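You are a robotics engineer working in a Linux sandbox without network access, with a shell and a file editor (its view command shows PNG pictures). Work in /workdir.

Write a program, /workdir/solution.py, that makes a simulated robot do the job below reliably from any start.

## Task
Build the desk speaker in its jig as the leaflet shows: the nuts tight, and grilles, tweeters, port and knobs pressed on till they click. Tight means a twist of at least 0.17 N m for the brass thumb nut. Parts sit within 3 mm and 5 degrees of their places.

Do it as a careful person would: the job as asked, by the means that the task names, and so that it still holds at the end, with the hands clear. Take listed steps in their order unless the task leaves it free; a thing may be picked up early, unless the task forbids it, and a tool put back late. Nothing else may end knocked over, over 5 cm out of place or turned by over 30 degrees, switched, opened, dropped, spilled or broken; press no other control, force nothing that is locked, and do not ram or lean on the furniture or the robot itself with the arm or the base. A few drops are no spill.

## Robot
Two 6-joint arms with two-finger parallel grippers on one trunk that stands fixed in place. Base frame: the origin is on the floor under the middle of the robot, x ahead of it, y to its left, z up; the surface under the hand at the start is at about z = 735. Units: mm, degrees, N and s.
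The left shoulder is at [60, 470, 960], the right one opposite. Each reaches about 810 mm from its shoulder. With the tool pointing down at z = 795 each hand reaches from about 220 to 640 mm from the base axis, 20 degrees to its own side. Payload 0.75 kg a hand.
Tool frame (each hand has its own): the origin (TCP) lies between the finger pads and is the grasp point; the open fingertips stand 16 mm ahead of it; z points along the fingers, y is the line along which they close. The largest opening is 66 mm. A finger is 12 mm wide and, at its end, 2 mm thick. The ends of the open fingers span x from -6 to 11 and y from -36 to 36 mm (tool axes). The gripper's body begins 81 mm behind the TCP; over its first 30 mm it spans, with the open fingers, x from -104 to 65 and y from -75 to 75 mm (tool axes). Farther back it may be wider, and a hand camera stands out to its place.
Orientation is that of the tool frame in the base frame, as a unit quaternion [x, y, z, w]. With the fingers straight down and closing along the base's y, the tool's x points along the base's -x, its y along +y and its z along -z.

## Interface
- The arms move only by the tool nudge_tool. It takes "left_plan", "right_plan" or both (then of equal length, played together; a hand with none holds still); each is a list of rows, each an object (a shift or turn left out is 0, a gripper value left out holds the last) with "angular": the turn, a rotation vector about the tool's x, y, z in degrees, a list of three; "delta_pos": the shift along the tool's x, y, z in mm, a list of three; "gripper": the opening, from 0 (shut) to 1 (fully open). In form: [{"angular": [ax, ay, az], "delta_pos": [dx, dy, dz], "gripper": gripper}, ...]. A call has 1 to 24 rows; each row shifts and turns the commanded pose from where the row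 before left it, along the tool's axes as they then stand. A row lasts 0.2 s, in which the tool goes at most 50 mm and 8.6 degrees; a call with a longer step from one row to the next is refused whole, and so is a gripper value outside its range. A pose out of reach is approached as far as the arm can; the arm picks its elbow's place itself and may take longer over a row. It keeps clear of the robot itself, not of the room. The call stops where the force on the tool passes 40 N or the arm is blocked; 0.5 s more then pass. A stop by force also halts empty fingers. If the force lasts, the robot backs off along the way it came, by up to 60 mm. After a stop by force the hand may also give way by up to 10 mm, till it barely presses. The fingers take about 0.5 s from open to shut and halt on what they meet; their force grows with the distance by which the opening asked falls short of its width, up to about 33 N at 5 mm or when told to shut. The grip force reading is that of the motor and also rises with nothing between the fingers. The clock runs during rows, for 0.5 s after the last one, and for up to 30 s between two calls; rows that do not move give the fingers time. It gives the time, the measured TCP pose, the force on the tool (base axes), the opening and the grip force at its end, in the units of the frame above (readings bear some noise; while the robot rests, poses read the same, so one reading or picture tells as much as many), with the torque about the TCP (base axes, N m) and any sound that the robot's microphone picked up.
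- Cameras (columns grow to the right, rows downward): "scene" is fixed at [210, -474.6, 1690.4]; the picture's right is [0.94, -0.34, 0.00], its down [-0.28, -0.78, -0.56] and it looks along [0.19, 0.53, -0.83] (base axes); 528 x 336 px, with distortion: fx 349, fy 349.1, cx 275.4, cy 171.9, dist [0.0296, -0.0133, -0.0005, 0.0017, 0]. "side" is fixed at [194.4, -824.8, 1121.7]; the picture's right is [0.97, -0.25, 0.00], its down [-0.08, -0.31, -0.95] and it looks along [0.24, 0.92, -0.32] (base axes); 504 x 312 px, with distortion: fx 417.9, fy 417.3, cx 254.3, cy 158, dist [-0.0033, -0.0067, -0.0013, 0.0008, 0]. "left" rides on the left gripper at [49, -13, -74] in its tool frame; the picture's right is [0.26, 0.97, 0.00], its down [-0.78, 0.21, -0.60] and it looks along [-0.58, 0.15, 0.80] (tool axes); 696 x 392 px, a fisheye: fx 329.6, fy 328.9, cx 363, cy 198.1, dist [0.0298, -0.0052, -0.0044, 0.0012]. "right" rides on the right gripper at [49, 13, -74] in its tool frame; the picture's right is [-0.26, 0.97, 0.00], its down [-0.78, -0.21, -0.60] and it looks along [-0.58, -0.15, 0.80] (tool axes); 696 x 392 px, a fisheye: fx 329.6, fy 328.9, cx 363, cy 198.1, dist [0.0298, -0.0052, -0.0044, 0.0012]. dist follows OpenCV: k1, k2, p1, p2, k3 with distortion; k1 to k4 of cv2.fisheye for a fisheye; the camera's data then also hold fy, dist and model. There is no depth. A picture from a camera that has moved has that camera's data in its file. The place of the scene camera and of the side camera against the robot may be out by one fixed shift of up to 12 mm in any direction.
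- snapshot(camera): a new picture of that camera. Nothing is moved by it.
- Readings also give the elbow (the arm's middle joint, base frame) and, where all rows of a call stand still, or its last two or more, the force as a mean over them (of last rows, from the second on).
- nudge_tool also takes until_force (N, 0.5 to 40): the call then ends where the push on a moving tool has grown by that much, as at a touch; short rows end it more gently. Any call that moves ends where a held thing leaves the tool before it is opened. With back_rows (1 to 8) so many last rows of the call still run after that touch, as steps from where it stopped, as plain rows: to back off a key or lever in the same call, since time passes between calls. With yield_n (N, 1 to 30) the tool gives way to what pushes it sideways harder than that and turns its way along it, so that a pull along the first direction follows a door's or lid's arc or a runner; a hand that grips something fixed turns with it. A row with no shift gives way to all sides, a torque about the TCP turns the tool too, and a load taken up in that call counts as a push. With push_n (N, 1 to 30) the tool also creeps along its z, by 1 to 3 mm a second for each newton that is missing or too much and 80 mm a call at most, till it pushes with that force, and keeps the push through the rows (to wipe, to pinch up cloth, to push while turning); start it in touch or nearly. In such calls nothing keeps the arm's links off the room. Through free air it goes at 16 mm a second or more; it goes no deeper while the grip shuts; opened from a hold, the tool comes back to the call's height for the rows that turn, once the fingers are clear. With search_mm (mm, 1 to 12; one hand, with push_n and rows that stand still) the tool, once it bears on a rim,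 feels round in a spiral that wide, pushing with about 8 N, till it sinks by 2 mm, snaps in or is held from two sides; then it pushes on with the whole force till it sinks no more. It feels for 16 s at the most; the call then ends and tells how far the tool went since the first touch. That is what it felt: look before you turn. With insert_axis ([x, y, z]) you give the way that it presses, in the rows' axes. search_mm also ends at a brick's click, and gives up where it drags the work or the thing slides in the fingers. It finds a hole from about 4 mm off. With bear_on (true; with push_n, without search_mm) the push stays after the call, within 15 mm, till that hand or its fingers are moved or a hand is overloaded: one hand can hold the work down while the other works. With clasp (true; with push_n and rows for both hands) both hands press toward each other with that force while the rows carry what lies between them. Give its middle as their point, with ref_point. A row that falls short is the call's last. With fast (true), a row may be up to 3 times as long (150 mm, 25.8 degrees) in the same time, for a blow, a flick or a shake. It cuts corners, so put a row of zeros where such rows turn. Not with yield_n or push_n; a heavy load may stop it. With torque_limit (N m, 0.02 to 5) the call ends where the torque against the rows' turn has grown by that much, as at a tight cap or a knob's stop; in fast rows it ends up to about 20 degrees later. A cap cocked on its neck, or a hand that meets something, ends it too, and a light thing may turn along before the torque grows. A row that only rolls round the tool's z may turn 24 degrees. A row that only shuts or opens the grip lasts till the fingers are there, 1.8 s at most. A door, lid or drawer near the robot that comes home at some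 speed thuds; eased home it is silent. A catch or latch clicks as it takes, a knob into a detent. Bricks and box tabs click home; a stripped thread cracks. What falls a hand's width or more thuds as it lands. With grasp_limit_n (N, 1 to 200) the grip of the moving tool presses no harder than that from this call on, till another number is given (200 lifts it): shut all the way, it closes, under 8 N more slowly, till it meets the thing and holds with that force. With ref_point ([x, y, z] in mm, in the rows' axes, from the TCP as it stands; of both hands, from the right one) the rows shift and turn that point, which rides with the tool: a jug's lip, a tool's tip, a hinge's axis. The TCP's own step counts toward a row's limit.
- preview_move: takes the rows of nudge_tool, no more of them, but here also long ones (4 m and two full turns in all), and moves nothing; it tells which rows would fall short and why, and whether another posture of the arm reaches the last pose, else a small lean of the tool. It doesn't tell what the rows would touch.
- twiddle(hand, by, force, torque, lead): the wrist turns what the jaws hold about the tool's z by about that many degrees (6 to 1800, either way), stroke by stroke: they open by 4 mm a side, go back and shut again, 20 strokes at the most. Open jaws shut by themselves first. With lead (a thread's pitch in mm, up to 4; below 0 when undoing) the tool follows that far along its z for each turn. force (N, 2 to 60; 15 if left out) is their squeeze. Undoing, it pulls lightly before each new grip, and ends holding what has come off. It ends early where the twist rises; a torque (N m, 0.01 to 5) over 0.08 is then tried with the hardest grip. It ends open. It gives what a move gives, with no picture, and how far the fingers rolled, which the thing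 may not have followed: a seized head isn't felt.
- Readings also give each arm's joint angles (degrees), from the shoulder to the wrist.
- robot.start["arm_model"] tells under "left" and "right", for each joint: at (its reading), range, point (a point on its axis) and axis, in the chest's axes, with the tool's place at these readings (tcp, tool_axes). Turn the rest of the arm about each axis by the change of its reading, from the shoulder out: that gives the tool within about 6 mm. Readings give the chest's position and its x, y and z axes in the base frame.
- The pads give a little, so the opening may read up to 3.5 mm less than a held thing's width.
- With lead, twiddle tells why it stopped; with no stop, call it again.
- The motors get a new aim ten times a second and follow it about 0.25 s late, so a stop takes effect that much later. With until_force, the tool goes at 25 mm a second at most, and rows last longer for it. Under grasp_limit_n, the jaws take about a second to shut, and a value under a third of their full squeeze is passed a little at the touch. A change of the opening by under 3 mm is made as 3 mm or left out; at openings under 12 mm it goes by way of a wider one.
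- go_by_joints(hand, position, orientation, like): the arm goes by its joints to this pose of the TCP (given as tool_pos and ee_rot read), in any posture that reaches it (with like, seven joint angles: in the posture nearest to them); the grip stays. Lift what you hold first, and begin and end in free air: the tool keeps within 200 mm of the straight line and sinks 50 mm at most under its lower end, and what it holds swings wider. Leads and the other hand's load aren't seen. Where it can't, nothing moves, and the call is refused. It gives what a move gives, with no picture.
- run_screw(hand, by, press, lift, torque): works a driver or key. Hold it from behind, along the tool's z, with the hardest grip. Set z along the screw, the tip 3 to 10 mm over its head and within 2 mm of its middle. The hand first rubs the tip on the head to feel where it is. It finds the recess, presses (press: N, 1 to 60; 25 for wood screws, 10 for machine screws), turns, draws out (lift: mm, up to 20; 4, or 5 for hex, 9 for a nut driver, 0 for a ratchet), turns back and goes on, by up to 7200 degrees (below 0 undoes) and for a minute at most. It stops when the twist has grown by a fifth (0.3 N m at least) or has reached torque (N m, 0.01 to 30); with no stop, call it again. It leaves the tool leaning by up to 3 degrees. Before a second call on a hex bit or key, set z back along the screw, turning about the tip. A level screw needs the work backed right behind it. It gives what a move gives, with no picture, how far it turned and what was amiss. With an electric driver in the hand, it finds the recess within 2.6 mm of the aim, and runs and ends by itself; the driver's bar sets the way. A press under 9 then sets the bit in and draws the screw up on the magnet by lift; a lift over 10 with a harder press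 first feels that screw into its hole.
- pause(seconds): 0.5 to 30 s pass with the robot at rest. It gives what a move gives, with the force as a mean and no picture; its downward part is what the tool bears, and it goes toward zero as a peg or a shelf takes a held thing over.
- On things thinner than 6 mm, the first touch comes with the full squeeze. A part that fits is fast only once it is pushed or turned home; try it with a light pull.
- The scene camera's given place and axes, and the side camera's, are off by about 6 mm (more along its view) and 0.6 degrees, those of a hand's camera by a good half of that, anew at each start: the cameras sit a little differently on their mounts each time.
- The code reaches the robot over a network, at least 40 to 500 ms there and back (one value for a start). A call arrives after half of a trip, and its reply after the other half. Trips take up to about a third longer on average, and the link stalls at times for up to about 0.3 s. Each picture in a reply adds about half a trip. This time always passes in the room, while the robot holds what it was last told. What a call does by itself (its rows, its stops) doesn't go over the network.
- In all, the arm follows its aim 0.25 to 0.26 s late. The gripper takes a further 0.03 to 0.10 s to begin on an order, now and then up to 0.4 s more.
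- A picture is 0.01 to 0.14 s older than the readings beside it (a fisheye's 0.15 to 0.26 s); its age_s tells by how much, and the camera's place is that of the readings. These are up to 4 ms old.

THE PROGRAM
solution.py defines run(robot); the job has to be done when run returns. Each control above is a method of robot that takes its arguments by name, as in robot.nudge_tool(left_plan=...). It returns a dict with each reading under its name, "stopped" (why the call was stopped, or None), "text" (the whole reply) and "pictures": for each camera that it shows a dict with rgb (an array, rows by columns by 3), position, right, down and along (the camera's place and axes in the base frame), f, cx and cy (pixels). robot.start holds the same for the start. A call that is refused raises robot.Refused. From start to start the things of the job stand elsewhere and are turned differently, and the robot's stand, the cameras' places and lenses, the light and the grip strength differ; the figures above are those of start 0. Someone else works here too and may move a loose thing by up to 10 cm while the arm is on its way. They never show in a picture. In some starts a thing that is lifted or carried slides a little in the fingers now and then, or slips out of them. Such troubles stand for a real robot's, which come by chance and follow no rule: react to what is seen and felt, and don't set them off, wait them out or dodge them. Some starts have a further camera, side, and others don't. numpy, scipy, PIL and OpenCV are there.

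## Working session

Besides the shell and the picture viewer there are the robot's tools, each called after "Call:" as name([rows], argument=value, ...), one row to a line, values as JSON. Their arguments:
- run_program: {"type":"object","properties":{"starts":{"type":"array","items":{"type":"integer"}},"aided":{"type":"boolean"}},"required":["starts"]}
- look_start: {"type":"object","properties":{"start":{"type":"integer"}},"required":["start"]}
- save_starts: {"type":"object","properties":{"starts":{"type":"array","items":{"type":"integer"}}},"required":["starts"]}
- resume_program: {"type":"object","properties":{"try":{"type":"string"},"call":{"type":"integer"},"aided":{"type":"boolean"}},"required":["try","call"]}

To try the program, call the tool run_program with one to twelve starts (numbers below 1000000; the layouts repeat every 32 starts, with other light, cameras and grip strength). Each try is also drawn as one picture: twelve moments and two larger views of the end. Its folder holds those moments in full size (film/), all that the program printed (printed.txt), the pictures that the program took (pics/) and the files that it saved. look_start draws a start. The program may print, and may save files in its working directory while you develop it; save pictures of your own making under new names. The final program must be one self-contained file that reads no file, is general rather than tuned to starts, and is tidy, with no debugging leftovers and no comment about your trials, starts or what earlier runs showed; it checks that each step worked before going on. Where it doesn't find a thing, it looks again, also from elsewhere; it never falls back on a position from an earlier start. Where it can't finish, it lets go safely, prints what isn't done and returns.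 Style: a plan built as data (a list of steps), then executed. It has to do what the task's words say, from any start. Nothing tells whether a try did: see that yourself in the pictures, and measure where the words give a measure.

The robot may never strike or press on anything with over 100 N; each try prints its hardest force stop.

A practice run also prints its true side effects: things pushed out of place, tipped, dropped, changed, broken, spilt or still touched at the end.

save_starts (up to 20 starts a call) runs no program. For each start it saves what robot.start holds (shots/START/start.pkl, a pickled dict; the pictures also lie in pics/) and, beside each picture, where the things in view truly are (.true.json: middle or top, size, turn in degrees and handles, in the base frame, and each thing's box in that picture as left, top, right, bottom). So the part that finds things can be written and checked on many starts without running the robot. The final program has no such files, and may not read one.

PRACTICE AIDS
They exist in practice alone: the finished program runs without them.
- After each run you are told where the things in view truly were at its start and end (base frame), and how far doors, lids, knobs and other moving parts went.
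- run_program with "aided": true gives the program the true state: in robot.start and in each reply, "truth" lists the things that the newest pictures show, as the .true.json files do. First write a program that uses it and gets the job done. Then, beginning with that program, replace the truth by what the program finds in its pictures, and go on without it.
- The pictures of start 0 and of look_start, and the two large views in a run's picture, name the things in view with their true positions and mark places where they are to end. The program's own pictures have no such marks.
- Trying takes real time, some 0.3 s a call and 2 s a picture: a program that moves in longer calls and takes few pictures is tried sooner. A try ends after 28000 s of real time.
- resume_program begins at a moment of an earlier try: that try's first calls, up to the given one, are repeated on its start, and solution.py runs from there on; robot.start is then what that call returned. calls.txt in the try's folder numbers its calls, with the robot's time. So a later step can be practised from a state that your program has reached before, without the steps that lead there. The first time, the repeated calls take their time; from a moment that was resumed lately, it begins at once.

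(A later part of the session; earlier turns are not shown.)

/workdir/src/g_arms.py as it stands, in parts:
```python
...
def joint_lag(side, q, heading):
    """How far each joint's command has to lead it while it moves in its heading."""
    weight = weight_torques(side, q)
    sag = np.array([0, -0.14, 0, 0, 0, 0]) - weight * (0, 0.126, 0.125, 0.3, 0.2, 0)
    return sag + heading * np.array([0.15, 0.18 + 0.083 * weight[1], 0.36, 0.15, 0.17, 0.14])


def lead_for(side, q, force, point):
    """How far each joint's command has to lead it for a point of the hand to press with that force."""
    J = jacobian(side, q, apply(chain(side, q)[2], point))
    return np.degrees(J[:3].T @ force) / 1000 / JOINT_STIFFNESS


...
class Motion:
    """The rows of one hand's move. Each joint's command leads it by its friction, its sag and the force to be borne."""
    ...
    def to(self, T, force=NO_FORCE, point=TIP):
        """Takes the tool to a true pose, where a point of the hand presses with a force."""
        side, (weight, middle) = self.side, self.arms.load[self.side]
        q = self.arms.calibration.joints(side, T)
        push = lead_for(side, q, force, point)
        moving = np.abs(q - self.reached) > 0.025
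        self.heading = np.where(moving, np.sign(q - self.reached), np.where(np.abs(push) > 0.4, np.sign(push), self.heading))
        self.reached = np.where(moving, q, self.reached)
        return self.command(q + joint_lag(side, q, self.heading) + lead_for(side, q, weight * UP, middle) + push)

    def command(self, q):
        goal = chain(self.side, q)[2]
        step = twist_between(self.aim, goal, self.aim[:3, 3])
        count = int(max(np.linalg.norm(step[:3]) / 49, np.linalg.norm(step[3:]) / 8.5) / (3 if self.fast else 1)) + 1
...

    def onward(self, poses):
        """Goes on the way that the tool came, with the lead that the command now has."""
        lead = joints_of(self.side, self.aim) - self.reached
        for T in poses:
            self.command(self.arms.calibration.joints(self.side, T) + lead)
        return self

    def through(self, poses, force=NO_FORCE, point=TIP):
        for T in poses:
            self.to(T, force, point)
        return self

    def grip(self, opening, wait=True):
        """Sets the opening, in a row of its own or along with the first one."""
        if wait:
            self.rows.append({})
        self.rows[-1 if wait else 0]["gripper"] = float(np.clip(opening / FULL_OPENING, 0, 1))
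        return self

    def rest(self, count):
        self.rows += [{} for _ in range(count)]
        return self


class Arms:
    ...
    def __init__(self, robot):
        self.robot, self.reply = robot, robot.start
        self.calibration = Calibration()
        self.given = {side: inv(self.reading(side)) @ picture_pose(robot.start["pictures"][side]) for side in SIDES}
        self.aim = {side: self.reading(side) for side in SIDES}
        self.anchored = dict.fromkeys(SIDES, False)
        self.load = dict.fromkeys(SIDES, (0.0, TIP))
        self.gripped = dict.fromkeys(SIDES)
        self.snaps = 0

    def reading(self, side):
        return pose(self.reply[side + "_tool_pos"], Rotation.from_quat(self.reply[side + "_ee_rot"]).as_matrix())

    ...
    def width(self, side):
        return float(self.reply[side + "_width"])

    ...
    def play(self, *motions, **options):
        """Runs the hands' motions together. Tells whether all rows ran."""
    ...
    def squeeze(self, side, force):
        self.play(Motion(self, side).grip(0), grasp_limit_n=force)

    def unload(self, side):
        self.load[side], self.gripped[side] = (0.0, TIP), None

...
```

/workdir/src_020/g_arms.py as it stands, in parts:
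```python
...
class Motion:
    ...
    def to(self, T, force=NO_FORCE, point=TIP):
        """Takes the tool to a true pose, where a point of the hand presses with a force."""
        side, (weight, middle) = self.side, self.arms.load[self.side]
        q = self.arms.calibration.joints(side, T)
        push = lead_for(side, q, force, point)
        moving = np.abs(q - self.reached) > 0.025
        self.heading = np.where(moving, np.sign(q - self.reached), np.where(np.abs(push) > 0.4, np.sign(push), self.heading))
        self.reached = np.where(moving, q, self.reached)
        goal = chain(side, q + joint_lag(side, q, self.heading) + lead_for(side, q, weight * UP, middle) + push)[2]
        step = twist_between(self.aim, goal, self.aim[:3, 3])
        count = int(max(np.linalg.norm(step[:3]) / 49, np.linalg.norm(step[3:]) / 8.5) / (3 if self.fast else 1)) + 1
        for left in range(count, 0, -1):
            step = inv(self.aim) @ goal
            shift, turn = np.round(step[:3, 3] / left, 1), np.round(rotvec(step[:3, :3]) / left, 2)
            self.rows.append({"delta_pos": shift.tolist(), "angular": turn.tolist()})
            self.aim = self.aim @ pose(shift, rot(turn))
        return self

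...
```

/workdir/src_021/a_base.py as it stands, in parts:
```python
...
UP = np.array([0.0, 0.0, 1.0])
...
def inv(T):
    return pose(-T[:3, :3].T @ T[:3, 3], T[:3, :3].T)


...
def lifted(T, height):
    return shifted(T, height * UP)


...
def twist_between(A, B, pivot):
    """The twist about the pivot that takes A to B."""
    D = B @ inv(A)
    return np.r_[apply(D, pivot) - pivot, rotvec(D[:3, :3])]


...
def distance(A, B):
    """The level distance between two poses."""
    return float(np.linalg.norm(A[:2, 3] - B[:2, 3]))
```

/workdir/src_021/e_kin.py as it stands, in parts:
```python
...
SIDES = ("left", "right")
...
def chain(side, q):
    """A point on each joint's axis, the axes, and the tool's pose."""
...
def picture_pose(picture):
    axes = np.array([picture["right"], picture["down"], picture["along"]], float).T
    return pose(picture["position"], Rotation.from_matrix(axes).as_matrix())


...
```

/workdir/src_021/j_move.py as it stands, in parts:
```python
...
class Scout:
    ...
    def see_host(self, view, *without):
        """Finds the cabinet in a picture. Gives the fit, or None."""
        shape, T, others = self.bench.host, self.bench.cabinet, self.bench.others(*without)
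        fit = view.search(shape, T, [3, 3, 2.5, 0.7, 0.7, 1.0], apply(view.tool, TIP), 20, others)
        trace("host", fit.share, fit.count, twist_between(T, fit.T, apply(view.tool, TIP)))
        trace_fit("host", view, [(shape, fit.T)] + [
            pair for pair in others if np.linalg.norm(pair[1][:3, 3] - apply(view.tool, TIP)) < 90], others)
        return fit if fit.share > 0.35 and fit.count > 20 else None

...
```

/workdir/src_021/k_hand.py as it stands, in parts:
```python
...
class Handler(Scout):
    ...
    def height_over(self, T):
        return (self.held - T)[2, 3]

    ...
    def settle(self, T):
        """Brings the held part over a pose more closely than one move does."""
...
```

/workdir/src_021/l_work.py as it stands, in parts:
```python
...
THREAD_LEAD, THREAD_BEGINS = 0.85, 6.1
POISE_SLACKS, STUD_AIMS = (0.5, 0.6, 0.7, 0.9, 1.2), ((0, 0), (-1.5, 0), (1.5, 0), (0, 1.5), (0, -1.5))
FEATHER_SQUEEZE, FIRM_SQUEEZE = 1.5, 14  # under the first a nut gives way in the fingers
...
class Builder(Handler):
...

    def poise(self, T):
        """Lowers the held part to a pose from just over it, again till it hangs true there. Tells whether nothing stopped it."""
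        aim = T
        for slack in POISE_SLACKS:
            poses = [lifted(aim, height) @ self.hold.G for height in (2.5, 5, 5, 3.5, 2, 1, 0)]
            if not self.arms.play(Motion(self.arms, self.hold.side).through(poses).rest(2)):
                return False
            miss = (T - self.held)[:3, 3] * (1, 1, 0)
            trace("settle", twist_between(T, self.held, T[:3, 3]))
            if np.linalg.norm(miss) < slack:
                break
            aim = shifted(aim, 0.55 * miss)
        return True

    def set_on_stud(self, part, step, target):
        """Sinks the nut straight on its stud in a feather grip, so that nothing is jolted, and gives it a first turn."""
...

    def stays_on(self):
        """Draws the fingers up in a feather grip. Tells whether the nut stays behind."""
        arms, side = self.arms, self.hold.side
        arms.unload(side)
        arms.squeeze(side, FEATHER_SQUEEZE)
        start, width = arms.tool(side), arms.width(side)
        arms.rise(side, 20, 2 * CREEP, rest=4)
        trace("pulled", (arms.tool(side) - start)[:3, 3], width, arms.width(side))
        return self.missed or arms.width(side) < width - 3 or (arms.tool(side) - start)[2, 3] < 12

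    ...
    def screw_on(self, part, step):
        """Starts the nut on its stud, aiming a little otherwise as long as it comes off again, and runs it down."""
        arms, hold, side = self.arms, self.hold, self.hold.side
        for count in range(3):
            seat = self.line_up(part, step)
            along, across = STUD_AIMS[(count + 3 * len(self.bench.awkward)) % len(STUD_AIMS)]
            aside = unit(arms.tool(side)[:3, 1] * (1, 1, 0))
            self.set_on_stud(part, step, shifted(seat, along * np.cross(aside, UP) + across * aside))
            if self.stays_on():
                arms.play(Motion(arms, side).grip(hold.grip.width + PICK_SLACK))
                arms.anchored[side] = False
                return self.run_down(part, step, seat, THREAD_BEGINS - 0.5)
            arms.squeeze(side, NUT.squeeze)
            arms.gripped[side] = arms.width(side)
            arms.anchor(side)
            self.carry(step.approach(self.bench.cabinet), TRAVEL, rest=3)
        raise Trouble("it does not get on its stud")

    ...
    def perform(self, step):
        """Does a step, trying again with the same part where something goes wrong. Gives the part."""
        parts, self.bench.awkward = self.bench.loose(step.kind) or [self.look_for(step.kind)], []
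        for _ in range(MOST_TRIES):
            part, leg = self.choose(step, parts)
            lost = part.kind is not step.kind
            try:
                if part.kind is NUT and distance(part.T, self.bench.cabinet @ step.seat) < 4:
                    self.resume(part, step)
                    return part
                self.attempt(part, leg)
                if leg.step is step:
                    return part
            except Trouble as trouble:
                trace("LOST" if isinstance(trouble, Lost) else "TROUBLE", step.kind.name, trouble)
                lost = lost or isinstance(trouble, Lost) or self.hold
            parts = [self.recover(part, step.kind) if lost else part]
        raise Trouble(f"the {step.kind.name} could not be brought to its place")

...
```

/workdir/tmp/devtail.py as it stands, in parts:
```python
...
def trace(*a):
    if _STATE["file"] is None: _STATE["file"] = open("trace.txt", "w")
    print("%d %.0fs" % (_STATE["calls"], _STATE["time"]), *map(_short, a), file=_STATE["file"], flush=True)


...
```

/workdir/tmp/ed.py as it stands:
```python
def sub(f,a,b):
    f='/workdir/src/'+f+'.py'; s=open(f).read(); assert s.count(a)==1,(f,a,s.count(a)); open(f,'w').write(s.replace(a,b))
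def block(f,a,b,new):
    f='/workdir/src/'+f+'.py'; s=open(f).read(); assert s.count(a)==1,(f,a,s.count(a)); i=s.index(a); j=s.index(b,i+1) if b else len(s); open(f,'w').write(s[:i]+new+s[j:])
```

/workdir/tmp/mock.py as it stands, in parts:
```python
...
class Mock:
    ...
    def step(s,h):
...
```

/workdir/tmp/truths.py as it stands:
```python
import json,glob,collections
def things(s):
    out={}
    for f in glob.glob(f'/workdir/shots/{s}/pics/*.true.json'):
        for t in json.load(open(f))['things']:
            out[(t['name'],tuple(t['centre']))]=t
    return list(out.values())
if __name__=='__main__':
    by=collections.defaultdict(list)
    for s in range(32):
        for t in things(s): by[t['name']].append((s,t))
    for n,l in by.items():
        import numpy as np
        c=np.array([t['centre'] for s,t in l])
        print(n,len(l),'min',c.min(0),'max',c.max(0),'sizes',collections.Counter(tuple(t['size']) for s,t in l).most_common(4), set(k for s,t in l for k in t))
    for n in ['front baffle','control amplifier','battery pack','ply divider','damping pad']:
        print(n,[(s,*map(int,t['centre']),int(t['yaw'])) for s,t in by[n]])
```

```bash
cd /workdir/tmp; python t80.py $(ls ../runs | grep -E '^020_start[0-9]+$') | cut -c1-250 | head -90
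```

```text
== 020_start66
344 345 nudge [-2. -1. -1. -1.] -> [ 3.  15.5  0.  -0.5] | tighten 42.00 0.40 [0.98 0.57 -0.19 -0.41 -0.20 -39.2] 22.40
== 020_start70
636 637 nudge [-1.  0. -1. -2.] -> [ 0.  -0.5 -1.  -0.5] | feed 3.00 [-0.87 0.86 3.99 -0.03 0.10 0.02] ; dropped [-0.87 0.86 3.99 -0.03 0.10 0.02] 23.00
816 817 nudge [ 0.  1. -2. -1.] -> [ 0.   0.5 -3.  -1.5] | 
916 917 nudge [2. 0. 1. 0.] -> [ 2.   0.5 -2.  -1.5] | 
1037 1038 nudge [ 2.  0.  1. -1.] -> [ 4.   0.5 -1.  -2.5] | 
1047 1048 nudge [-1.5  2.  -0.5  1. ] -> [ 2.5  2.5 -1.5 -1.5] | tighten 10.00 -0.10 [0.14 1.44 1.39 -0.10 -0.05 -9.67] 0.00 ; centred [0.00 0.00]
== 020_start72
356 357 nudge [-1.  -0.5  2.  -0.5] -> [-1.5  0.5  3.5 -0.5] | settle [-0.12 -0.47 -1.13 0.14 -0.02 -0.10]
412 413 nudge [1.5 1.  0.5 2. ] -> [0.  1.5 4.  1.5] | settle [-0.92 -2.33 -0.68 -0.07 0.23 -0.17]
497 498 nudge [-3.  0.  0.  0.] -> [-3.   1.5  4.   1.5] | scrub -1.50 -1.70 -2.93 3.67 [0.15 0.43 0.02]
== 020_start74
396 397 nudge [-1.  1. -2.  0.] -> [ 2.  1. -1.  0.] | stroke 4.01 0.03 [1.81 3.42 -2.62] 22.80 ; centred [-0.09 2.30]
706 707 nudge [ 1.  -2.5  1.   0.5] -> [ 3.  -1.5  0.   0.5] | lean [-1.11 -1.93 7.83 -0.96 -0.59 0.39]
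== 020_start75
== 020_start76
== 020_start78
319 320 nudge [ 0.  0. -2.  0.] -> [ 1.  -0.5  1.   1.5] | shut 39.80 4.00 [1.23 0.66 1.81]
320 326 nudge [ 0.  0. -2. -3.] -> [ 1.  -0.5 -1.  -1.5] | settle [2.05 -1.16 -0.79 0.04 -0.18 0.12] ; settle [-0.38 -1.02 -0.20 -0.23 -0.03 -0.22]
333 335 nudge [0. 0. 2. 1.] -> [ 1.  -0.5  1.  -0.5] | settle [-0.29 0.05 -0.32 0.09 0.01 0.11]
393 394 nudge [ 0.  0. -3.  1.] -> [ 1.  -0.5 -2.   0.5] | settle [0.81 0.95 -1.38 -0.07 -0.07 0.02]
618 619 nudge [-2.  0. -1.  0.] -> [-1.  -0.5 -3.   0.5] | feed 3.00 [1.44 -0.63 3.51 0.21 -0.17 -0.14] ; dropped [1.44 -0.63 3.51 0.21 -0.17 -0.14] 23.00
== 020_start79
== 020_start81
342 343 nudge [-1.  -0.5 -2.  -0.5] -> [ 0.  -0.5 -1.  -0.5] | scrub 1.50 1.09 -0.24 7.35 [0.00 -0.01 -0.09]
505 506 nudge [2. 0. 1. 1.] -> [ 2.  -0.5  0.   0.5] | stroke 6.93 0.05 [-1.36 2.52 -0.64] 23.00 ; centred [-3.63 -1.01]
== 020_start82
475 476 nudge [-2.  1.  0.  1.] -> [-1.  -0.5  1.  -0.5] | scrub -1.50 -2.52 -0.73 6.65 [0.00 -0.18 0.19]
525 526 nudge [-2.  0.  0.  0.] -> [-3.  -0.5  1.  -0.5] | feed 4.94 [1.95 0.02 6.68 0.16 -0.55 0.06]
== 020_start85
600 601 nudge [ 4.5 -2.   1.5  0. ] -> [ 4.5 -2.5 -0.5 -0.5] | lean [-1.72 -0.72 7.84 -0.05 0.20 -0.10]
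1271 1272 nudge [1. 2. 0. 1.] -> [ 5.5 -0.5 -0.5  0.5] | tighten 50.00 -0.07 [-1.48 -2.50 1.35 -0.55 -0.06 -49.8] 23.50
== 020_start88
565 566 nudge [2. 0. 1. 0.] -> [ 0.  -0.5  1.   1.5] | 
660 661 nudge [2. 1. 0. 0.] -> [2.  0.5 1.  1.5] | 
913 914 nudge [2. 0. 1. 0.] -> [4.  0.5 2.  1.5] | SAID nudge_tool stopped in row 3 (right hand): the held thing left the ; tighten 10.00 0.01 [6.51 -14.7 -2.53 -1.69 0.43 -10.9] 0.00 ; centred [-4.67 2.43]
1083 1084 nudge [ 0.5  2.  -0.5  0. ] -> [4.5 2.5 1.5 1.5] | tighten 50.00 0.10 [-7.54 -5.96 -4.17 -2.78 0.58 -49.9] 0.00 ; centred [-4.67 2.43]
```

```bash
cd /workdir; for s in 75 78 85 88; do echo == $s; grep -B9 -E "LOST nut it slipped" runs/021_start$s/trace.txt | grep -vE " (host|sight|down) " | cut -c1-200; done
```

```text
== 75
177 340s feed 3.05 [-0.19 -0.03 2.80 0.29 -0.07 -0.14]
178 341s feed -1.70 [-0.09 -0.19 1.47 0.18 -0.17 -0.07]
182 346s seated baffle 0.96 354 0.83 [2.12 -1.07 0.80 -0.16 0.10 -0.06]
182 346s LEG nut 4.40 screw_on left 8 225 [360.2 -44.0 735.0] -15.00 [426.9 202.7 813.0] 75.48
189 361s shut 24.20 6.50 [1.95 0.30 3.66]
191 365s SAID nudge_tool stopped in row 6 (left hand): the held thing left the tool; the commanded pose is now the measured one stopped in row 6 (left hand): the held thing left the tool; the commande
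191 365s LOST nut it slipped out of the fingers
--
227 435s seated nut 0.85 76 0.70 [-0.78 -0.21 2.52 0.13 -0.20 0.00]
228 440s stroke 7.75 -0.00 [0.20 2.96 -0.93] 22.90
229 443s LEG nut 8.34 set_down right 0 0 [390.7 -119.1 735.0] 45.00 [287.9 -40.0 735.0] 90.00
238 464s shut 23.70 6.60 [0.95 -0.25 1.63]
241 468s SAID nudge_tool stopped in row 1 (right hand): the held thing left the tool; the commanded pose is now the measured one stopped in row 1 (right hand): the held thing left the tool; the comman
241 468s LOST nut it slipped out of the fingers
--
248 482s strays [(1.03, 0, [391.0, -117.0, 738.0]), (1.03, 0, [391.0, -117.0, 738.0]), (1.03, 0, [391.0, -117.0, 738.0]), (1.03, 0, [391.0, -117.0, 738.0])]
248 482s way up 0.97 0.59
248 482s look for nut [391.9 -116.8 737.5] 1.03 (0 [390.7 -116.6 738.2] -0.00)
248 482s LEG nut 8.34 set_down right 0 0 [390.7 -116.6 738.2] 45.00 [287.9 -40.0 735.0] 90.00
255 497s shut 23.10 7.20 [0.45 -0.49 0.67]
257 499s SAID nudge_tool stopped in row 1 (right hand): the held thing left the tool; the commanded pose is now the measured one stopped in row 1 (right hand): the held thing left the tool; the comman
257 499s LOST nut it slipped out of the fingers
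--
364 710s line up [1.86 0.47 -16.5 -0.06 -0.01 0.41]
366 712s held nut 0.91 53 [-0.15 -0.05 0.19 -0.01 0.03 0.00] 0.91 [-0.14 -0.07 0.18 -0.01 0.03 0.00]
366 712s line up [-1.40 -0.43 -0.42 -0.20 0.14 0.14]
367 716s settle [-1.37 1.10 -1.33 0.20 0.13 0.24]
368 718s settle [1.31 -1.45 -0.23 -0.07 0.06 -0.09]
369 720s settle [-1.03 1.34 -2.42 -0.00 0.21 -0.05]
370 723s settle [-2.23 -0.58 -3.17 -0.13 0.40 0.41]
371 725s SAID nudge_tool stopped in row 6 (right hand): the held thing left the tool; the commanded pose is now the measured one stopped in row 6 (right hand): the held thing left the tool; the comman
371 725s LOST nut it slipped out of the fingers
== 78
344 729s line up [-0.43 -0.47 -13.4 0.03 -0.03 -0.08]
346 731s held nut 1.00 64 [0.10 0.03 -0.25 -0.00 0.03 0.00] 1.00 [0.16 0.03 -0.33 -0.00 0.03 0.00]
346 731s line up [0.21 0.44 3.29 0.08 -0.16 -0.04]
348 734s held nut 0.98 63 [0.09 0.06 -0.17 -0.01 0.03 0.00] 1.00 [0.10 0.07 -0.22 -0.00 0.03 0.00]
348 734s line up [0.80 0.98 1.05 0.21 -0.31 0.01]
349 737s settle [0.46 -1.57 -4.04 -0.24 0.20 -0.04]
350 738s SAID nudge_tool stopped in row 5 (right hand): the held thing left the tool; the commanded pose is now the measured one stopped in row 5 (right hand): the held thing left the tool; the comman
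350 738s LOST nut it slipped out of the fingers
== 85
248 541s strays [(0.94, 0, [605.0, -267.0, 737.0]), (0.93, 0, [605.0, -267.0, 737.0]), (0.93, 0, [605.0, -267.0, 737.0]), (0.93, 0, [605.0, -267.0, 737.0])]
248 541s way up 0.80 0.46
248 541s look for nut [605.0 -266.9 737.1] 0.94 (0 [604.6 -266.8 737.2] 0.00)
248 541s LEG nut 9.46 set_down right 0 0 [604.6 -266.8 737.2] 90.00 [291.2 -40.0 735.0] 60.00
255 556s shut 22.80 6.70 [1.88 1.80 4.65]
256 559s SAID nudge_tool stopped in row 4 (right hand): the held thing left the tool; the commanded pose is now the measured one stopped in row 4 (right hand): the held thing left the tool; the comman
256 559s LOST nut it slipped out of the fingers
== 88
297 615s line up [-1.00 0.13 2.57 0.03 0.25 0.17]
299 618s held nut 0.81 60 [0.18 0.01 -0.22 -0.00 0.03 0.00] 0.84 [0.19 0.01 -0.25 -0.00 0.03 0.00]
299 618s line up [-0.62 -0.86 -3.59 -0.28 0.17 0.20]
300 621s settle [0.78 0.52 -2.87 0.25 0.25 -0.30]
301 624s settle [-1.39 -0.65 -3.54 -0.12 0.50 -0.43]
302 626s settle [-1.49 -0.74 -3.34 -0.18 0.47 -0.25]
303 628s SAID nudge_tool stopped in row 5 (right hand): the held thing left the tool; the commanded pose is now the measured one stopped in row 5 (right hand): the held thing left the tool; the comman
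303 628s LOST nut it slipped out of the fingers
--
311 649s way up 0.98 0.63
311 649s look for nut [581.3 2.48 818.4] 0.94 (0 [582.6 2.06 817.1] -0.00)
311 649s LEG nut 14.55 screw_on left 40 60 [582.6 2.06 817.1] -15.00 [579.1 4.37 813.0] -15.76
319 667s shut 23.50 4.50 [-3.44 0.22 -2.53]
320 669s SAID nudge_tool stopped in row 4 (left hand): the held thing left the tool; the commanded pose is now the measured one stopped in row 4 (left hand): the held thing left the tool; the commande
320 669s LOST nut it slipped out of the fingers
```

```bash
cd /workdir/tmp; cat > e1.py <<'EOF'
exec(open('ed.py').read())
block('l_work','    def poise(self, T):','    def stays_on(self):','''    def set_on_stud(self, step, target):
        """Sinks the nut straight on its stud in a feather grip, so that the cabinet is not jolted."""
        arms, side = self.arms, self.hold.side
        arms.unload(side)
        self.settle(lifted(target, step.entry + 4))
        arms.squeeze(side, FEATHER_SQUEEZE)
        if arms.anchored[side]:
            poses = [lifted(target, height) @ self.hold.G for height in np.linspace(self.height_over(target), 4.5, 5)[1:]]
            arms.play(Motion(arms, side).through(poses).rest(2))
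        trace("feed", twist_between(target, self.held, target[:3, 3]), arms.width(side))

''')
sub('l_work','''        """Draws the fingers up in a feather grip. Tells whether the nut stays behind."""
        arms, side = self.arms, self.hold.side
        arms.unload(side)
        arms.squeeze(side, FEATHER_SQUEEZE)
''','''        """Draws the fingers up in their feather grip. Tells whether the nut stays behind."""
        arms, side = self.arms, self.hold.side
''')
sub('l_work','''POISE_SLACKS, STUD_AIMS = (0.5, 0.6, 0.7, 0.9, 1.2), ((0, 0), (-1.5, 0), (1.5, 0), (0, 1.5), (0, -1.5))''','''STUD_AIMS = ((0, 0), (-1.2, 0), (1.2, 0), (0, 0), (0, 1.2), (0, -1.2))''')
sub('l_work','(count + 3 * len(self.bench.awkward))','(count + len(self.bench.awkward))')
sub('l_work','self.set_on_stud(part, step, shifted','self.set_on_stud(step, shifted')
sub('l_work','distance(part.T, self.bench.cabinet @ step.seat) < 4:','distance(part.T, self.bench.cabinet @ step.seat) < 9:')
block('g_arms','    def onward(self, poses):','    def through(','')
sub('g_arms','''        return self.command(q + joint_lag(side, q, self.heading) + lead_for(side, q, weight * UP, middle) + push)

    def command(self, q):
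        goal = chain(self.side, q)[2]
''','''        goal = chain(side, q + joint_lag(side, q, self.heading) + lead_for(side, q, weight * UP, middle) + push)[2]
''')
sub('j_move','[3, 3, 2.5, 0.7, 0.7, 1.0]','[2.5, 2.5, 1.5, 0.7, 0.7, 1.0]')
sub('g_arms','''        self.given = {side: inv(self.reading(side)) @ picture_pose(robot.start["pictures"][side]) for side in SIDES}
''','''        self.given = {side: inv(self.reading(side)) @ picture_pose(robot.start["pictures"][side]) for side in SIDES}
''')
EOF
python e1.py; cat ../src/h_bench.py; cat build.py
```

```text
# ---------------------------------------------------------------------------------------------
# The bench: what lies where
# ---------------------------------------------------------------------------------------------

CABINET_REGION = ((300, 700), (-250, 320))
KIT_REGION = ((-250, 170), (-545, 520))  # from the cabinet; another job's things lie beyond
CABINET_TOP = ((-70, 70), (-140, 140))
STANDS_BEGIN, TRUNK_FRONT = 165.0, 185.0
# In the order in which they are looked for: how many the kit has, and the least quality of a sighting.
KIT = {BAFFLE: (1, 0.42), GRILLE: (2, 0.42), TWEETER: (2, 0.45), NUT: (4, 0.5), KNOB: (2, 0.45), BATTERY: (1, 0.3),
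       PORT: (1, 0.52), DRIVER: (2, 0.45), AMPLIFIER: (1, 0.4), FULL_RACK: (1, 0.35), PAD: (2, 0.45)}
# The tilts at which the round parts may come to lie after a fall.
TOPPLED = {kind: [ToppledKind(kind, tilt) for tilt in (side, 180)]
           for kind, side in {NUT: 90, DRIVER: 65, GRILLE: 90, TWEETER: 66, PORT: 81, KNOB: 90}.items()}


class Part:
    def __init__(self, kind, T):
        self.kind, self.T, self.fitted = kind, T, False


def covers(shape, T, point, margin):
    """Whether a point lies within a margin of a shape's footprint."""
    local = apply(inv(T), point)[:2]
    if not len(shape.boxes):
        return np.linalg.norm(local) < shape.high[0] + margin
    return bool(np.all((local > shape.low[:2] - margin) & (local < shape.high[:2] + margin)))


def quality(view, kind, fit, others):
    return fit.share * likeness(view, kind.shape, fit.T, others)


def sightings(view, kind, region, others, foot=None, taken=()):
    """The poses at which a picture shows a part of this kind, each with its quality."""
    def free(T):
        return not any(covers(shape, U, T[:3, 3], 0.6 * min(kind.size) / 2) for shape, U in taken)

    found = []
    for _, T in candidates(view, kind, region, kind.foot if foot is None else foot, free=free):
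        leeway = [5, 5, 1.5, 0.3, 0.3, 0.01 if kind.round else 6]
        fits = [view.search(kind.shape, U, leeway, None, 20, others) if kind.shape.plain
                else view.fit(kind.shape, U, leeway, None, others, (4, 3, 2))
                for U in (T @ upright(0, 0, 0, yaw) for yaw in range(0, kind.period, 90))]
        found.append(max(((quality(view, kind, fit, others), fit.T) for fit in fits), key=lambda pair: pair[0]))
    return found


def fallen_sightings(view, kind, place, others):
    """How well a round part, standing or toppled, matches the picture about a place: triples of quality, kind and pose."""
    found, radius = [], 2 * int(np.clip(0.3 * kind.radius * view.focal[0] / np.linalg.norm(place[:3, 3] - view.eye), 7, 20))
    for lying in (kind, *TOPPLED[kind]):
        starts = [place @ upright(0, 0, 0, yaw) for yaw in range(0, 1 if lying.round else 360, 15)]
        starts.sort(key=lambda T: -max([score for score, *_ in view.best_shifts(lying.shape, T, radius, others)], default=0))
        for T in starts[:4]:
            fit = view.search(lying.shape, T, [12, 12, 1.5, 0.3, 0.3, 0.01 if lying.round else 10], None, radius, others)
            found.append((quality(view, lying, fit, others), lying, fit.T))
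    return found


def way_up(view, T):
    """A nut's two ends look much alike, so it counts as standing only where that fits the picture far better."""
    standing, upturned = (view.search(kind.shape, T, [2, 2, 2.5, 0.5, 0.5, 0.01], apply(T, NUT.middle), 10).share
                          for kind in (NUT, TOPPLED[NUT][-1]))
    trace("way up", standing, upturned)
    return TOPPLED[NUT][-1] if upturned > 0.77 * standing else NUT


def best_places(found, least, apart):
    """Joins the sightings of one thing. Those that several pictures agree on come first."""
    places = []
    for score, T in sorted(found, key=lambda pair: -pair[0]):
        twin = next((place for place in places if distance(place[1], T) < apart), None)
        if twin is not None:
            twin[0].append(score)
        elif score > least:
            places.append(([score], T))
    places.sort(key=lambda place: -place[0][0] - 0.3 * sum(place[0][1:2]))
    trace("places", [(np.round(scores[:3], 2).tolist(), T[:2, 3].round().tolist()) for scores, T in places])
    return [T for _, T in places]


class Bench:
    def __init__(self, calibration):
        self.calibration, self.parts, self.fixtures, self.host = calibration, [], [], CABINET.shape
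        self.awkward = []  # the tool's poses at which the step in hand has failed

    @property
    def cabinet(self):
        return self.calibration.cabinet()

    def loose(self, kind):
        return [part for part in self.parts if part.kind is kind and not part.fitted]

    def lacking(self):
        return [kind for kind, (count, _) in KIT.items()
                if len(self.loose(DIVIDER if kind is FULL_RACK else kind)) < count]

    def others(self, *without):
        """The parts as pairs of shape and pose."""
        return [(part.kind.shape, part.T) for part in self.parts if part not in without]

    def things(self, *without):
        return [(self.host, self.cabinet), *self.others(*without)]

    def mark_fitted(self, part, seat):
        """Once the baffle is on, it and what it covers count as the cabinet."""
        part.fitted, part.T = True, self.cabinet @ seat
        if part.kind is BAFFLE:
            self.host, self.parts = CLOSED_CABINET, [part for part in self.parts if not part.fitted]

    def foreseen(self, part, plan):
        """The bench as it will be when a part's turn comes, if it is the last of its kind."""
        bench = Bench(self.calibration)
        bench.fixtures, bench.parts = self.fixtures, [Part(other.kind, other.T) for other in self.parts if other is not part]
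        for step in plan:
            if bench.loose(step.kind):
                bench.mark_fitted(bench.loose(step.kind)[0], step.seat)
            elif step.kind is part.kind:
                break
        return bench

    def region(self):
        return np.array(KIT_REGION) + self.cabinet[:2, 3:]

    def find_cabinet(self, views):
        fits = [(view.search(CABINET.shape, T, [12, 12, 12, 4, 4, 4], view.eye, 16), view) for view in views
                for _, T in candidates(view, CABINET, CABINET_REGION, yaws=np.arange(-30, 31, 3), most=3)]
        fit, view = max(fits, key=lambda pair: pair[0].share * min(pair[0].count, 400), default=(Fit(None), None))
        trace("cabinet", fit.share, fit.count)
        if fit.share < 0.62 or fit.count < 200:
            return False
        self.calibration.x[24:] = *fit.T[:2, 3], yaw_of(fit.T)
        self.calibration.learn(view.side, view.q, inv(view.T) @ fit.T, fit.information)
        return True

    def calibrate(self, views):
        """Learns the arms' errors from where the empty cabinet shows in the pictures."""
        for view in sorted(views, key=lambda view: np.linalg.norm(view.eye - self.cabinet[:3, 3])):
            view.recalibrate(self.calibration)
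            fit = view.search(CABINET.shape, self.cabinet, [12, 12, 12, 4, 4, 4], view.eye, 50)
            trace("calibrate", view.side, fit.share, fit.count, twist_between(self.cabinet, fit.T, view.eye))
            if fit.share > 0.55 and fit.count > 100:
                self.calibration.learn(view.side, view.q, inv(view.T) @ fit.T, fit.information)

    def find_parts(self, views):
        """Adds the parts that are still lacking, as far as the pictures show them."""
        for view in views:
            view.recalibrate(self.calibration)
        for kind in self.lacking():
            least = KIT[kind][1]
            region, things = self.region(), self.things()
            if kind.foot > TABLE or kind is PAD:
                region[0, 1] -= 45
            found = [pair for view in views for pair in sightings(view, kind, region, things, taken=things + self.fixtures)]
            trace("kind", kind.name)
            for T in best_places(found, least, max(14, 0.4 * min(kind.size))):
                if kind in self.lacking() and not any(
                        covers(kind.shape, part.T, T[:3, 3], 12) for part in self.loose(kind)):
                    self.add(kind, upright(*T[:2, 3], kind.foot, yaw_of(T)))

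    def strays(self, view, kind, near, reach):
        """What the picture shows of a kind about a place: on the table, on its stand, or in or on the cabinet."""
        things, found = self.things(), []
        inner = CABINET_FOOT + (FACE if self.host is CLOSED_CABINET else FLOOR)
        for foot in {TABLE, kind.foot, inner}:
            bounds = self.cabinet[:2, 3:] + CABINET_TOP if foot == inner else self.region()
            region = np.clip(near[:2, None] + (-reach, reach), *np.hsplit(bounds, 2))
            known = things[foot == inner:] + self.fixtures * (foot == TABLE)
            seen = [(score, kind, T) for score, T in sightings(view, kind, region, things, foot, known)]
            for place in odd_places(view, kind, region, foot, known + [(JIG, self.cabinet)]) if kind in TOPPLED else ():
                seen += fallen_sightings(view, kind, place, things)
            found += [triple for triple in seen if covers(self.host, self.cabinet, triple[2][:3, 3], 0) == (foot == inner)]
        return [(score * (0.9 + 0.25 * max(0, pattern_match(view, lying.shape, T, things)) + 0.05 * (lying is kind)), lying, T)
                for score, lying, T in found]

    def find_stray(self, view, kind, near, reach):
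        """The best of the strays and its quality, which is the less the more often the fingers have missed there."""
        found = [(score * 0.85 ** sum(distance(T, U) < 40 for U in self.awkward), Part(lying, levelled(T)))
                 for score, lying, T in self.strays(view, kind, near, reach)]
        trace("strays", [(round(float(score), 2), part.kind.tilt, part.T[:3, 3].round().tolist()) for score, part in sorted(found, key=lambda pair: -pair[0])[:4]])
        score, part = max(found, key=lambda pair: pair[0], default=(0, None))
        if part and kind is NUT and part.kind.round:
            part.kind = way_up(view, part.T)
        return score, part

    def add(self, kind, T):
        if kind is FULL_RACK:
            self.fixtures.append((RACK, T))
            self.parts += [Part(DIVIDER, T @ pose((0, y, 0))) for y in RACK_SLOTS]
        else:
            self.fixtures += [(REST, T)] if kind is BAFFLE else []
            self.parts.append(Part(kind, T))

    def relief(self, *without):
        return Relief(self.things(*without) + self.fixtures + [(JIG, self.cabinet)], self.cabinet[0, 3] + STANDS_BEGIN)


class Relief:
    """A map of the heights of the things on the bench, as they are and grown by some margins."""

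    CORNER, CELLS = np.array([100, -800]), (750, 1600)
    MARGINS, PENALTIES = (0, 2, 5, 11), np.array([20.0, 3.0, 1.2, 0.5])
    DEEPEST = 8.0  # the hand is somewhat slimmer than its points

    def __init__(self, things, stands):
        self.stands = stands
        heights = np.full(self.CELLS[::-1], TABLE - 1, np.float32)
        tops = [(apply(T, size[5] * UP)[2], self._outline(kind, size, T))
                for shape, T in things for kind, size, _, _ in shape.solids]
        for top, outline in sorted(tops, key=lambda pair: pair[0]):
            cv2.fillConvexPoly(heights, np.rint(16 * (outline - self.CORNER)).astype(np.int32), float(top), shift=4)
        self.heights = np.array([cv2.dilate(heights, cv2.getStructuringElement(cv2.MORPH_ELLIPSE, (2 * m + 1,) * 2))
                                 for m in self.MARGINS])

    @staticmethod
    def _outline(kind, size, T):
        if kind == "box":
            return apply(T, size[[[0, 1, 5], [3, 1, 5], [3, 4, 5], [0, 4, 5]]])[:, :2]
        angle = np.linspace(0, 2 * np.pi, 20, False)
        return apply(T, size[[0, 1, 5]] + size[3] * np.c_[np.cos(angle), np.sin(angle), 0 * angle])[:, :2]

    def depths(self, points):
        """How far the points lie below the surface at the most, for each margin."""
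        cells = np.clip(np.rint(points[:, :2] - self.CORNER).astype(int), 0, np.array(self.CELLS) - 1)
        return (self.heights[:, cells[:, 1], cells[:, 0]] - points[:, 2]).max(1)

    def top_under(self, point):
        """The height of the highest thing within a hand's breadth of a point."""
        return float(self.depths(point * (1, 1, 0) + np.array([(x, y, 0) for x in (-40, 0, 40) for y in (-40, 0, 40)]))[-1])

    def overreach(self, points):
        """How far the points reach into where the leaflet and the other stands may be."""
        high = points[points[:, 2] > TABLE + 30]
        return (high[:, 0] - self.stands - np.minimum(0.3 * (high[:, 2] - TABLE), 35)).max(initial=0)

    def penalty(self, points):
        """What it counts against a pose that its points come near things, the stands or the trunk."""
        depths, near = self.depths(points), 0.08 * max(0, TRUNK_FRONT - points[:, 0].min())
        if depths[0] > self.DEEPEST:
            return np.inf
        return self.PENALTIES @ np.clip(depths / 8, 0, 5) ** 0.5 + 0.15 * self.overreach(points) + near
"""build.py [final] [start:steps ...]"""
import sys,glob,pickle,re,ast
src=''.join(open(f).read() for f in sorted(glob.glob('/workdir/src/[a-z]_*.py')))
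if sys.argv[1:2]==['final']:
    lines=src.split('\n'); drop=set()
    for n in ast.walk(ast.parse(src)):
        if isinstance(n,ast.Expr) and isinstance(n.value,ast.Call) and getattr(n.value.func,'id','').startswith('trace'): drop|=set(range(n.lineno-1,n.end_lineno))
    src='\n'.join(l for i,l in enumerate(lines) if i not in drop)
else:
    steps={}
    for a in sys.argv[1:]:
        s,l,*v=a.split(':'); st=pickle.load(open(f'/workdir/shots/{s}/start.pkl','rb')) if s!='x' else {'left_tool_pos':(0,0,0)}
        steps[tuple(round(v) for v in st['left_tool_pos'])]=([int(i) for i in l.split(',') if i] if l!='all' else list(range(20)),v)
    src+=open('/workdir/tmp/devtail.py').read()+f'\n\n_STEPS = {steps}\n'
compile(src,'solution.py','exec'); open('/workdir/solution.py','w').write(src)
```

```bash
cd /workdir/tmp; python build.py && head -c 1500 mock.py; python -m pyflakes ../solution.py 2>&1 | head; (timeout 500 python mock.py 66 6,7 > m.log 2>&1; tail -30 m.log | cut -c1-200)
```

```text
import sys,os,pickle,numpy as np
os.makedirs('/tmp/mock',exist_ok=True); os.chdir('/tmp/mock'); sys.path.insert(0,'/workdir/tmp')
exec(open('/workdir/solution.py').read())
from truths import things
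KINDS={'control amplifier':(AMPLIFIER,90),'battery pack':(BATTERY,90),'ply divider':(DIVIDER,0),'damping pad':(PAD,90),'front baffle':(BAFFLE,90),'brass thumb nut':(NUT,0),'full range driver':(DRIVER,0),'driver grille':(GRILLE,0),'small tweeter':(TWEETER,0)}
def layout(s):
    W=[[KINDS[t['name']][0],upright(*t['centre'][:2],t['foot_top_z'][0],t['yaw']+KINDS[t['name']][1])] for t in things(s)]
    B=[T for k,T in W if k is BAFFLE][0]; C=upright(B[0,3]+70,B[1,3]-328,CABINET_FOOT); rng=np.random.default_rng(s)
    for k,n in ((NUT,4),(DRIVER,2),(GRILLE,2),(TWEETER,2),(PORT,1),(KNOB,2)):
        while sum(w[0] is k for w in W)<n:
            T=upright(*(C[:2,3]+rng.uniform((-190,-480),(130,-190))),TABLE)
            if all(distance(T,U)>k.radius+j.radius+15 for j,U in W): W.append([k,T])
    return W,C
class Mock:
    class Refused(Exception): pass
    def __init__(s,n):
        s.start=st=pickle.load(open(f'/workdir/shots/{n}/start.pkl','rb')); s.W,s.C=layout(n); s.t=0; s.held={}
        rd=lambda h:pose(st[h+'_tool_pos'],Rotation.from_quat(st[h+'_ee_rot']).as_matrix())
        s.cmd={h:rd(h) for h in SIDES}; s.q={h:joints_of(h,rd(h)) for h in SIDES}; s.w=dict.fromkeys(SIDES,66.)
        s.given={h:inv(rd(h))@picture_pose(st['pictures'][h]) for h in SIDES}; s.mount={h:find_mount([st[
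python3.13: No module named pyflakes
Traceback (most recent call last):
  File "/workdir/tmp/mock.py", line 71, in <module>
    m=Mock(int(sys.argv[1]))
  File "/workdir/tmp/mock.py", line 17, in __init__
    s.start=st=pickle.load(open(f'/workdir/shots/{n}/start.pkl','rb')); s.W,s.C=layout(n); s.t=0; s.held={}
                           ~~~~^^^^^^^^^^^^^^^^^^^^^^^^^^^^^^^^^^^^^^
FileNotFoundError: [Errno 2] No such file or directory: '/workdir/shots/66/start.pkl'
```

```bash
cd /workdir/tmp; ls ../shots | tr '\n' ' '; sed -n 18,90p mock.py; (timeout 500 python mock.py 2 6,7 > m.log 2>&1; tail -5 m.log | cut -c1-200; tail -40 /tmp/mock/trace.txt | cut -c1-150)
```

```text
0 1 10 11 12 13 14 15 16 17 18 19 2 20 21 22 23 24 25 26 27 28 29 3 30 31 4 5 6 7 8 9         rd=lambda h:pose(st[h+'_tool_pos'],Rotation.from_quat(st[h+'_ee_rot']).as_matrix())
        s.cmd={h:rd(h) for h in SIDES}; s.q={h:joints_of(h,rd(h)) for h in SIDES}; s.w=dict.fromkeys(SIDES,66.)
        s.given={h:inv(rd(h))@picture_pose(st['pictures'][h]) for h in SIDES}; s.mount={h:find_mount([st['pictures'][h]],s.given[h]) for h in SIDES}
        s.err={h:np.random.default_rng(n+len(h)).normal(0,1,6)*[1,.4,.6,2,1.5,2] for h in SIDES}; s.rack=[T for k,T in s.W if k is DIVIDER]; s.rack=s.rack[0]*.5+s.rack[1]*.5
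    def true(s,h): return chain(h,s.q[h]+s.err[h])[2]
    def step(s,h):
        c=joints_of(h,s.cmd[h]); old=s.q[h].copy()
        if h in s.held: k=s.held[h][0][0]; c=c-lead_for(h,s.q[h],k.weight*UP,apply(s.held[h][1],k.middle))
        a,b=(c-joint_lag(h,s.q[h],k*np.ones(6)*1.1) for k in (1,-1)); s.q[h]=np.clip(s.q[h],a,b)
        if h in s.held:
            k=s.held[h][0][0]; U=inv(s.C)@s.true(h)@s.held[h][1]; U0=inv(s.C)@chain(h,old+s.err[h])[2]@s.held[h][1]
            if abs(U[0,3])<70 and abs(U[1,3])<140:
                low={NUT:FACE+7,GRILLE:FACE+1,PORT:FACE-33,TWEETER:FACE-8,KNOB:FACE+3}.get(k,-99)
                if U[2,3]<low and U[2,3]<U0[2,3]: s.q[h]=old; s.snap|=np.random.rand()<.05
                if k is NUT and U[2,3]>FACE+9 and U[2,3]>U0[2,3] and s.t-s.__dict__.get("fast_t",-99)<6: s.q[h]=old
        if stretch(h,s.cmd[h])>604.5 or abs(c[5])>175 or c[4]<17 or abs(c[3])>140: trace('MOCK reach',stretch(h,s.cmd[h]),c)
        if h in s.held: w,G=s.held[h]; w[1]=s.true(h)@G
    def tq(s): return float(np.random.choice([0.02,0.02,0.02,0.1,0.3]))
    def reply(s,text=''):
        s.t+=.7; r=dict(stopped=None,text=text,time=s.t)
        for h in SIDES:
            T=chain(h,s.q[h])[2]; r.update({h+'_tool_pos':T[:3,3].round(1),h+'_ee_rot':Rotation.from_matrix(T[:3,:3]).as_quat().round(3),h+'_width':s.w[h],h+'_force':[0,0,0],h+'_torque':[0,0,s.tq()],h+'_grip_force':0,h+'_joint angles':np.insert(s.q[h]*JOINT_SIGNS[h],2,0).round(1)})
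        return r
    def grip(s,h,g):
        if h in s.held and g>s.w[h]:
            w=s.held.pop(h)[0]; U=inv(s.C)@w[1]; w[1]=upright(*w[1][:2,3],w[0].foot,yaw_of(w[1]))
            for st in PLAN:
                if st.kind is w[0] and distance(st.seat,U)<6: w[1][2,3]=CABINET_FOOT+st.seat[2,3]
        if g==0 and h not in s.held:
            tip=apply(s.true(h),TIP); d,w,gr=min(((np.linalg.norm(apply(w[1],gr.point)-tip),w,gr) for w in s.W for gr in w[0].grips),key=lambda a:a[0])
            if d<8: s.held[h]=w,inv(s.true(h))@w[1]; s.w[h]=gr.width-1
        if h not in s.held: s.w[h]=g
    def nudge_tool(s,**kw):
        s.snap=False
        if kw.get('fast'): s.fast_t=s.t
        for h in SIDES:
            rows=kw.get(h+'_plan',[]); assert len(rows)<=24
            for r in rows:
                d,a=r.get('delta_pos',[0,0,0]),r.get('angular',[0,0,0]); k=3 if kw.get('fast') else 1; assert np.linalg.norm(d)<=50*k and np.linalg.norm(a)<=8.6*k
                s.cmd[h]=s.cmd[h]@pose(d,rot(a)); s.step(h); s.t+=.2
                if 'gripper' in r: s.grip(h,66*r['gripper'])
        s.snap|=any(apply(s.true(h),TIP)[2]<CABINET_FOOT+FACE-8 and h not in s.held and abs(s.true(h)[1,3]-s.C[1,3])<140 and abs(s.true(h)[0,3]-s.C[0,3])<80 for h in SIDES)
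        return s.reply('snap' if s.snap else '')
    def go_by_joints(s,hand,position,orientation,like): s.cmd[hand]=pose(position,Rotation.from_quat(orientation).as_matrix()); s.step(hand); return s.reply()
    def pause(s,seconds): return s.reply()
    def twiddle(s,hand,**k): s.held.pop(hand,0); s.w[hand]=33; return s.reply('twist')
    def snapshot(s,camera):
        h=camera; p=dict(s.start['pictures'][h]); T=chain(h,s.q[h])[2]@s.given[h]; p.update(position=T[:3,3],right=T[:3,0],down=T[:3,1],along=T[:3,2])
        v=View(p,s.true(h)@s.mount[h]); px=np.dstack(np.meshgrid(np.arange(696.),np.arange(392.))).reshape(-1,2)
        col=cast_scene([(CABINET.shape,s.C),(RACK,s.rack)]+[(k.shape,U) for k,U in s.W],v.eye,v.rays(px))[1].reshape(392,696,3)
        for c in finger_pieces(s.w[h]): v.hide(apply(s.true(h),c),1)
        p['rgb']=(col*np.where(v.free,1,.1)[...,None]).astype(np.uint8); return dict(stopped=None,text='',pictures={h:p})
if __name__=='__main__':
    m=Mock(int(sys.argv[1]))
    if sys.argv[2:]: PLAN=[PLAN[int(i)] for i in sys.argv[2].split(',')]
    MOST_TRIES=4; run(m)
    for k,T in m.W:
        U=inv(m.C)@T
        if abs(U[0,3])<70 and abs(U[1,3])<140: print(k.name,U[:3,3],'%.1f %.1f'%(yaw_of(U),tilt_of(U)))
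the nut could not be brought to its place
robot 846 s, real 195 s, 481 calls
baffle [ 0.46 -0.46 69.7 ] 0.0 0.0
436 780s sight nut 0.99 96 0.98 [-0.00 0.02 0.10 0.01 -0.05 0.00]
437 782s down [-0.19 -0.27 -0.69]
438 783s shut 23.50 0 [-0.19 -0.27 -0.69]
442 789s held nut 0.98 62 [0.03 0.29 -0.07 -0.00 -0.00 0.00] 1.00 [0.03 0.29 -0.07 -0.00 -0.00 0.00]
442 789s host 0.98 381 [-0.10 -0.46 0.53 0.02 0.06 0.01]
442 789s line up [-0.10 -0.49 -16.2 0.09 0.12 0.02]
444 791s held nut 1.00 63 [0.00 0.00 -0.00 -0.00 -0.00 -0.00] 1.00 [0.00 0.00 -0.00 -0.00 -0.00 -0.00]
444 791s host 0.97 343 [-0.24 -0.49 0.50 0.06 0.05 0.09]
444 791s line up [-0.53 0.05 -0.98 0.11 0.08 0.03]
445 792s settle [0.15 -0.05 0.60 -0.02 -0.06 0.01]
447 795s feed [0.27 -0.06 7.16 -0.02 -0.07 0.01] 23.50
448 798s pulled [-0.39 0.23 18.6] 23.50 23.50
451 800s held nut 0.98 62 [-0.00 0.00 0.00 -0.00 -0.00 -0.00] 0.98 [-0.00 0.00 0.01 -0.00 -0.00 -0.00]
451 800s host 0.99 381 [-0.12 -0.39 0.47 0.05 0.06 -0.01]
451 800s line up [0.31 -0.55 -14.2 -0.07 -0.06 0.03]
453 802s held nut 1.00 63 [0.00 -0.00 -0.00 -0.00 -0.00 -0.00] 1.00 [0.00 -0.00 -0.00 -0.00 -0.00 -0.00]
453 802s host 0.97 341 [-0.26 -0.39 0.41 0.05 0.04 0.01]
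453 802s line up [-0.35 -0.18 -0.58 0.00 0.03 0.04]
454 804s settle [0.03 -0.15 0.58 0.01 -0.05 -0.01]
456 807s feed [0.06 -0.16 7.14 0.01 -0.05 -0.01] 23.50
457 809s pulled [-0.37 0.22 18.7] 23.50 23.50
460 812s held nut 1.00 63 [-0.01 0.00 0.01 -0.00 -0.01 -0.00] 1.00 [-0.01 0.00 0.02 -0.00 -0.00 -0.00]
460 812s host 0.99 378 [-0.18 -0.46 0.52 0.03 0.11 0.06]
460 812s line up [0.04 -1.09 -14.2 -0.07 -0.04 0.04]
462 814s held nut 1.00 63 [0.01 -0.00 -0.01 -0.00 -0.00 -0.00] 1.00 [0.01 -0.00 -0.01 -0.00 -0.00 -0.00]
462 814s host 0.98 345 [-0.22 -0.42 0.50 0.00 0.02 0.09]
462 814s line up [-0.25 -0.02 -0.62 -0.00 -0.03 -0.00]
463 815s settle [0.12 -0.01 0.59 -0.06 -0.04 -0.01]
465 818s feed [0.15 0.07 7.14 -0.05 -0.03 -0.00] 23.50
466 821s pulled [-0.41 0.24 18.7] 23.50 23.50
471 827s held nut 1.00 63 [-0.00 0.00 0.00 -0.00 -0.00 -0.00] 1.00 [-0.00 0.00 0.00 -0.00 -0.00 -0.00]
472 829s feed 20.38 [0.03 0.21 20.8 0.00 -0.01 0.00]
473 831s feed 16.27 [0.14 0.11 16.6 -0.00 -0.02 0.00]
474 832s feed 12.14 [0.27 0.01 12.6 -0.01 -0.05 -0.00]
475 834s feed 8.10 [0.38 -0.09 8.65 -0.03 -0.06 -0.00]
476 836s feed 4.15 [0.29 -0.09 4.60 -0.02 -0.06 -0.01]
477 837s feed 0.10 [0.25 -0.06 0.71 -0.02 -0.03 0.00]
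478 839s feed -3.50 [0.18 0.02 -3.05 -0.02 -0.04 0.01]
479 842s TROUBLE nut it does not get on its stud
479 842s FAILED nut the nut could not be brought to its place
```

```bash
cd /workdir; cp -r src src_022; cd tmp; python build.py; tail -3 ../solution.py
```

```text
_STEPS = {}
```

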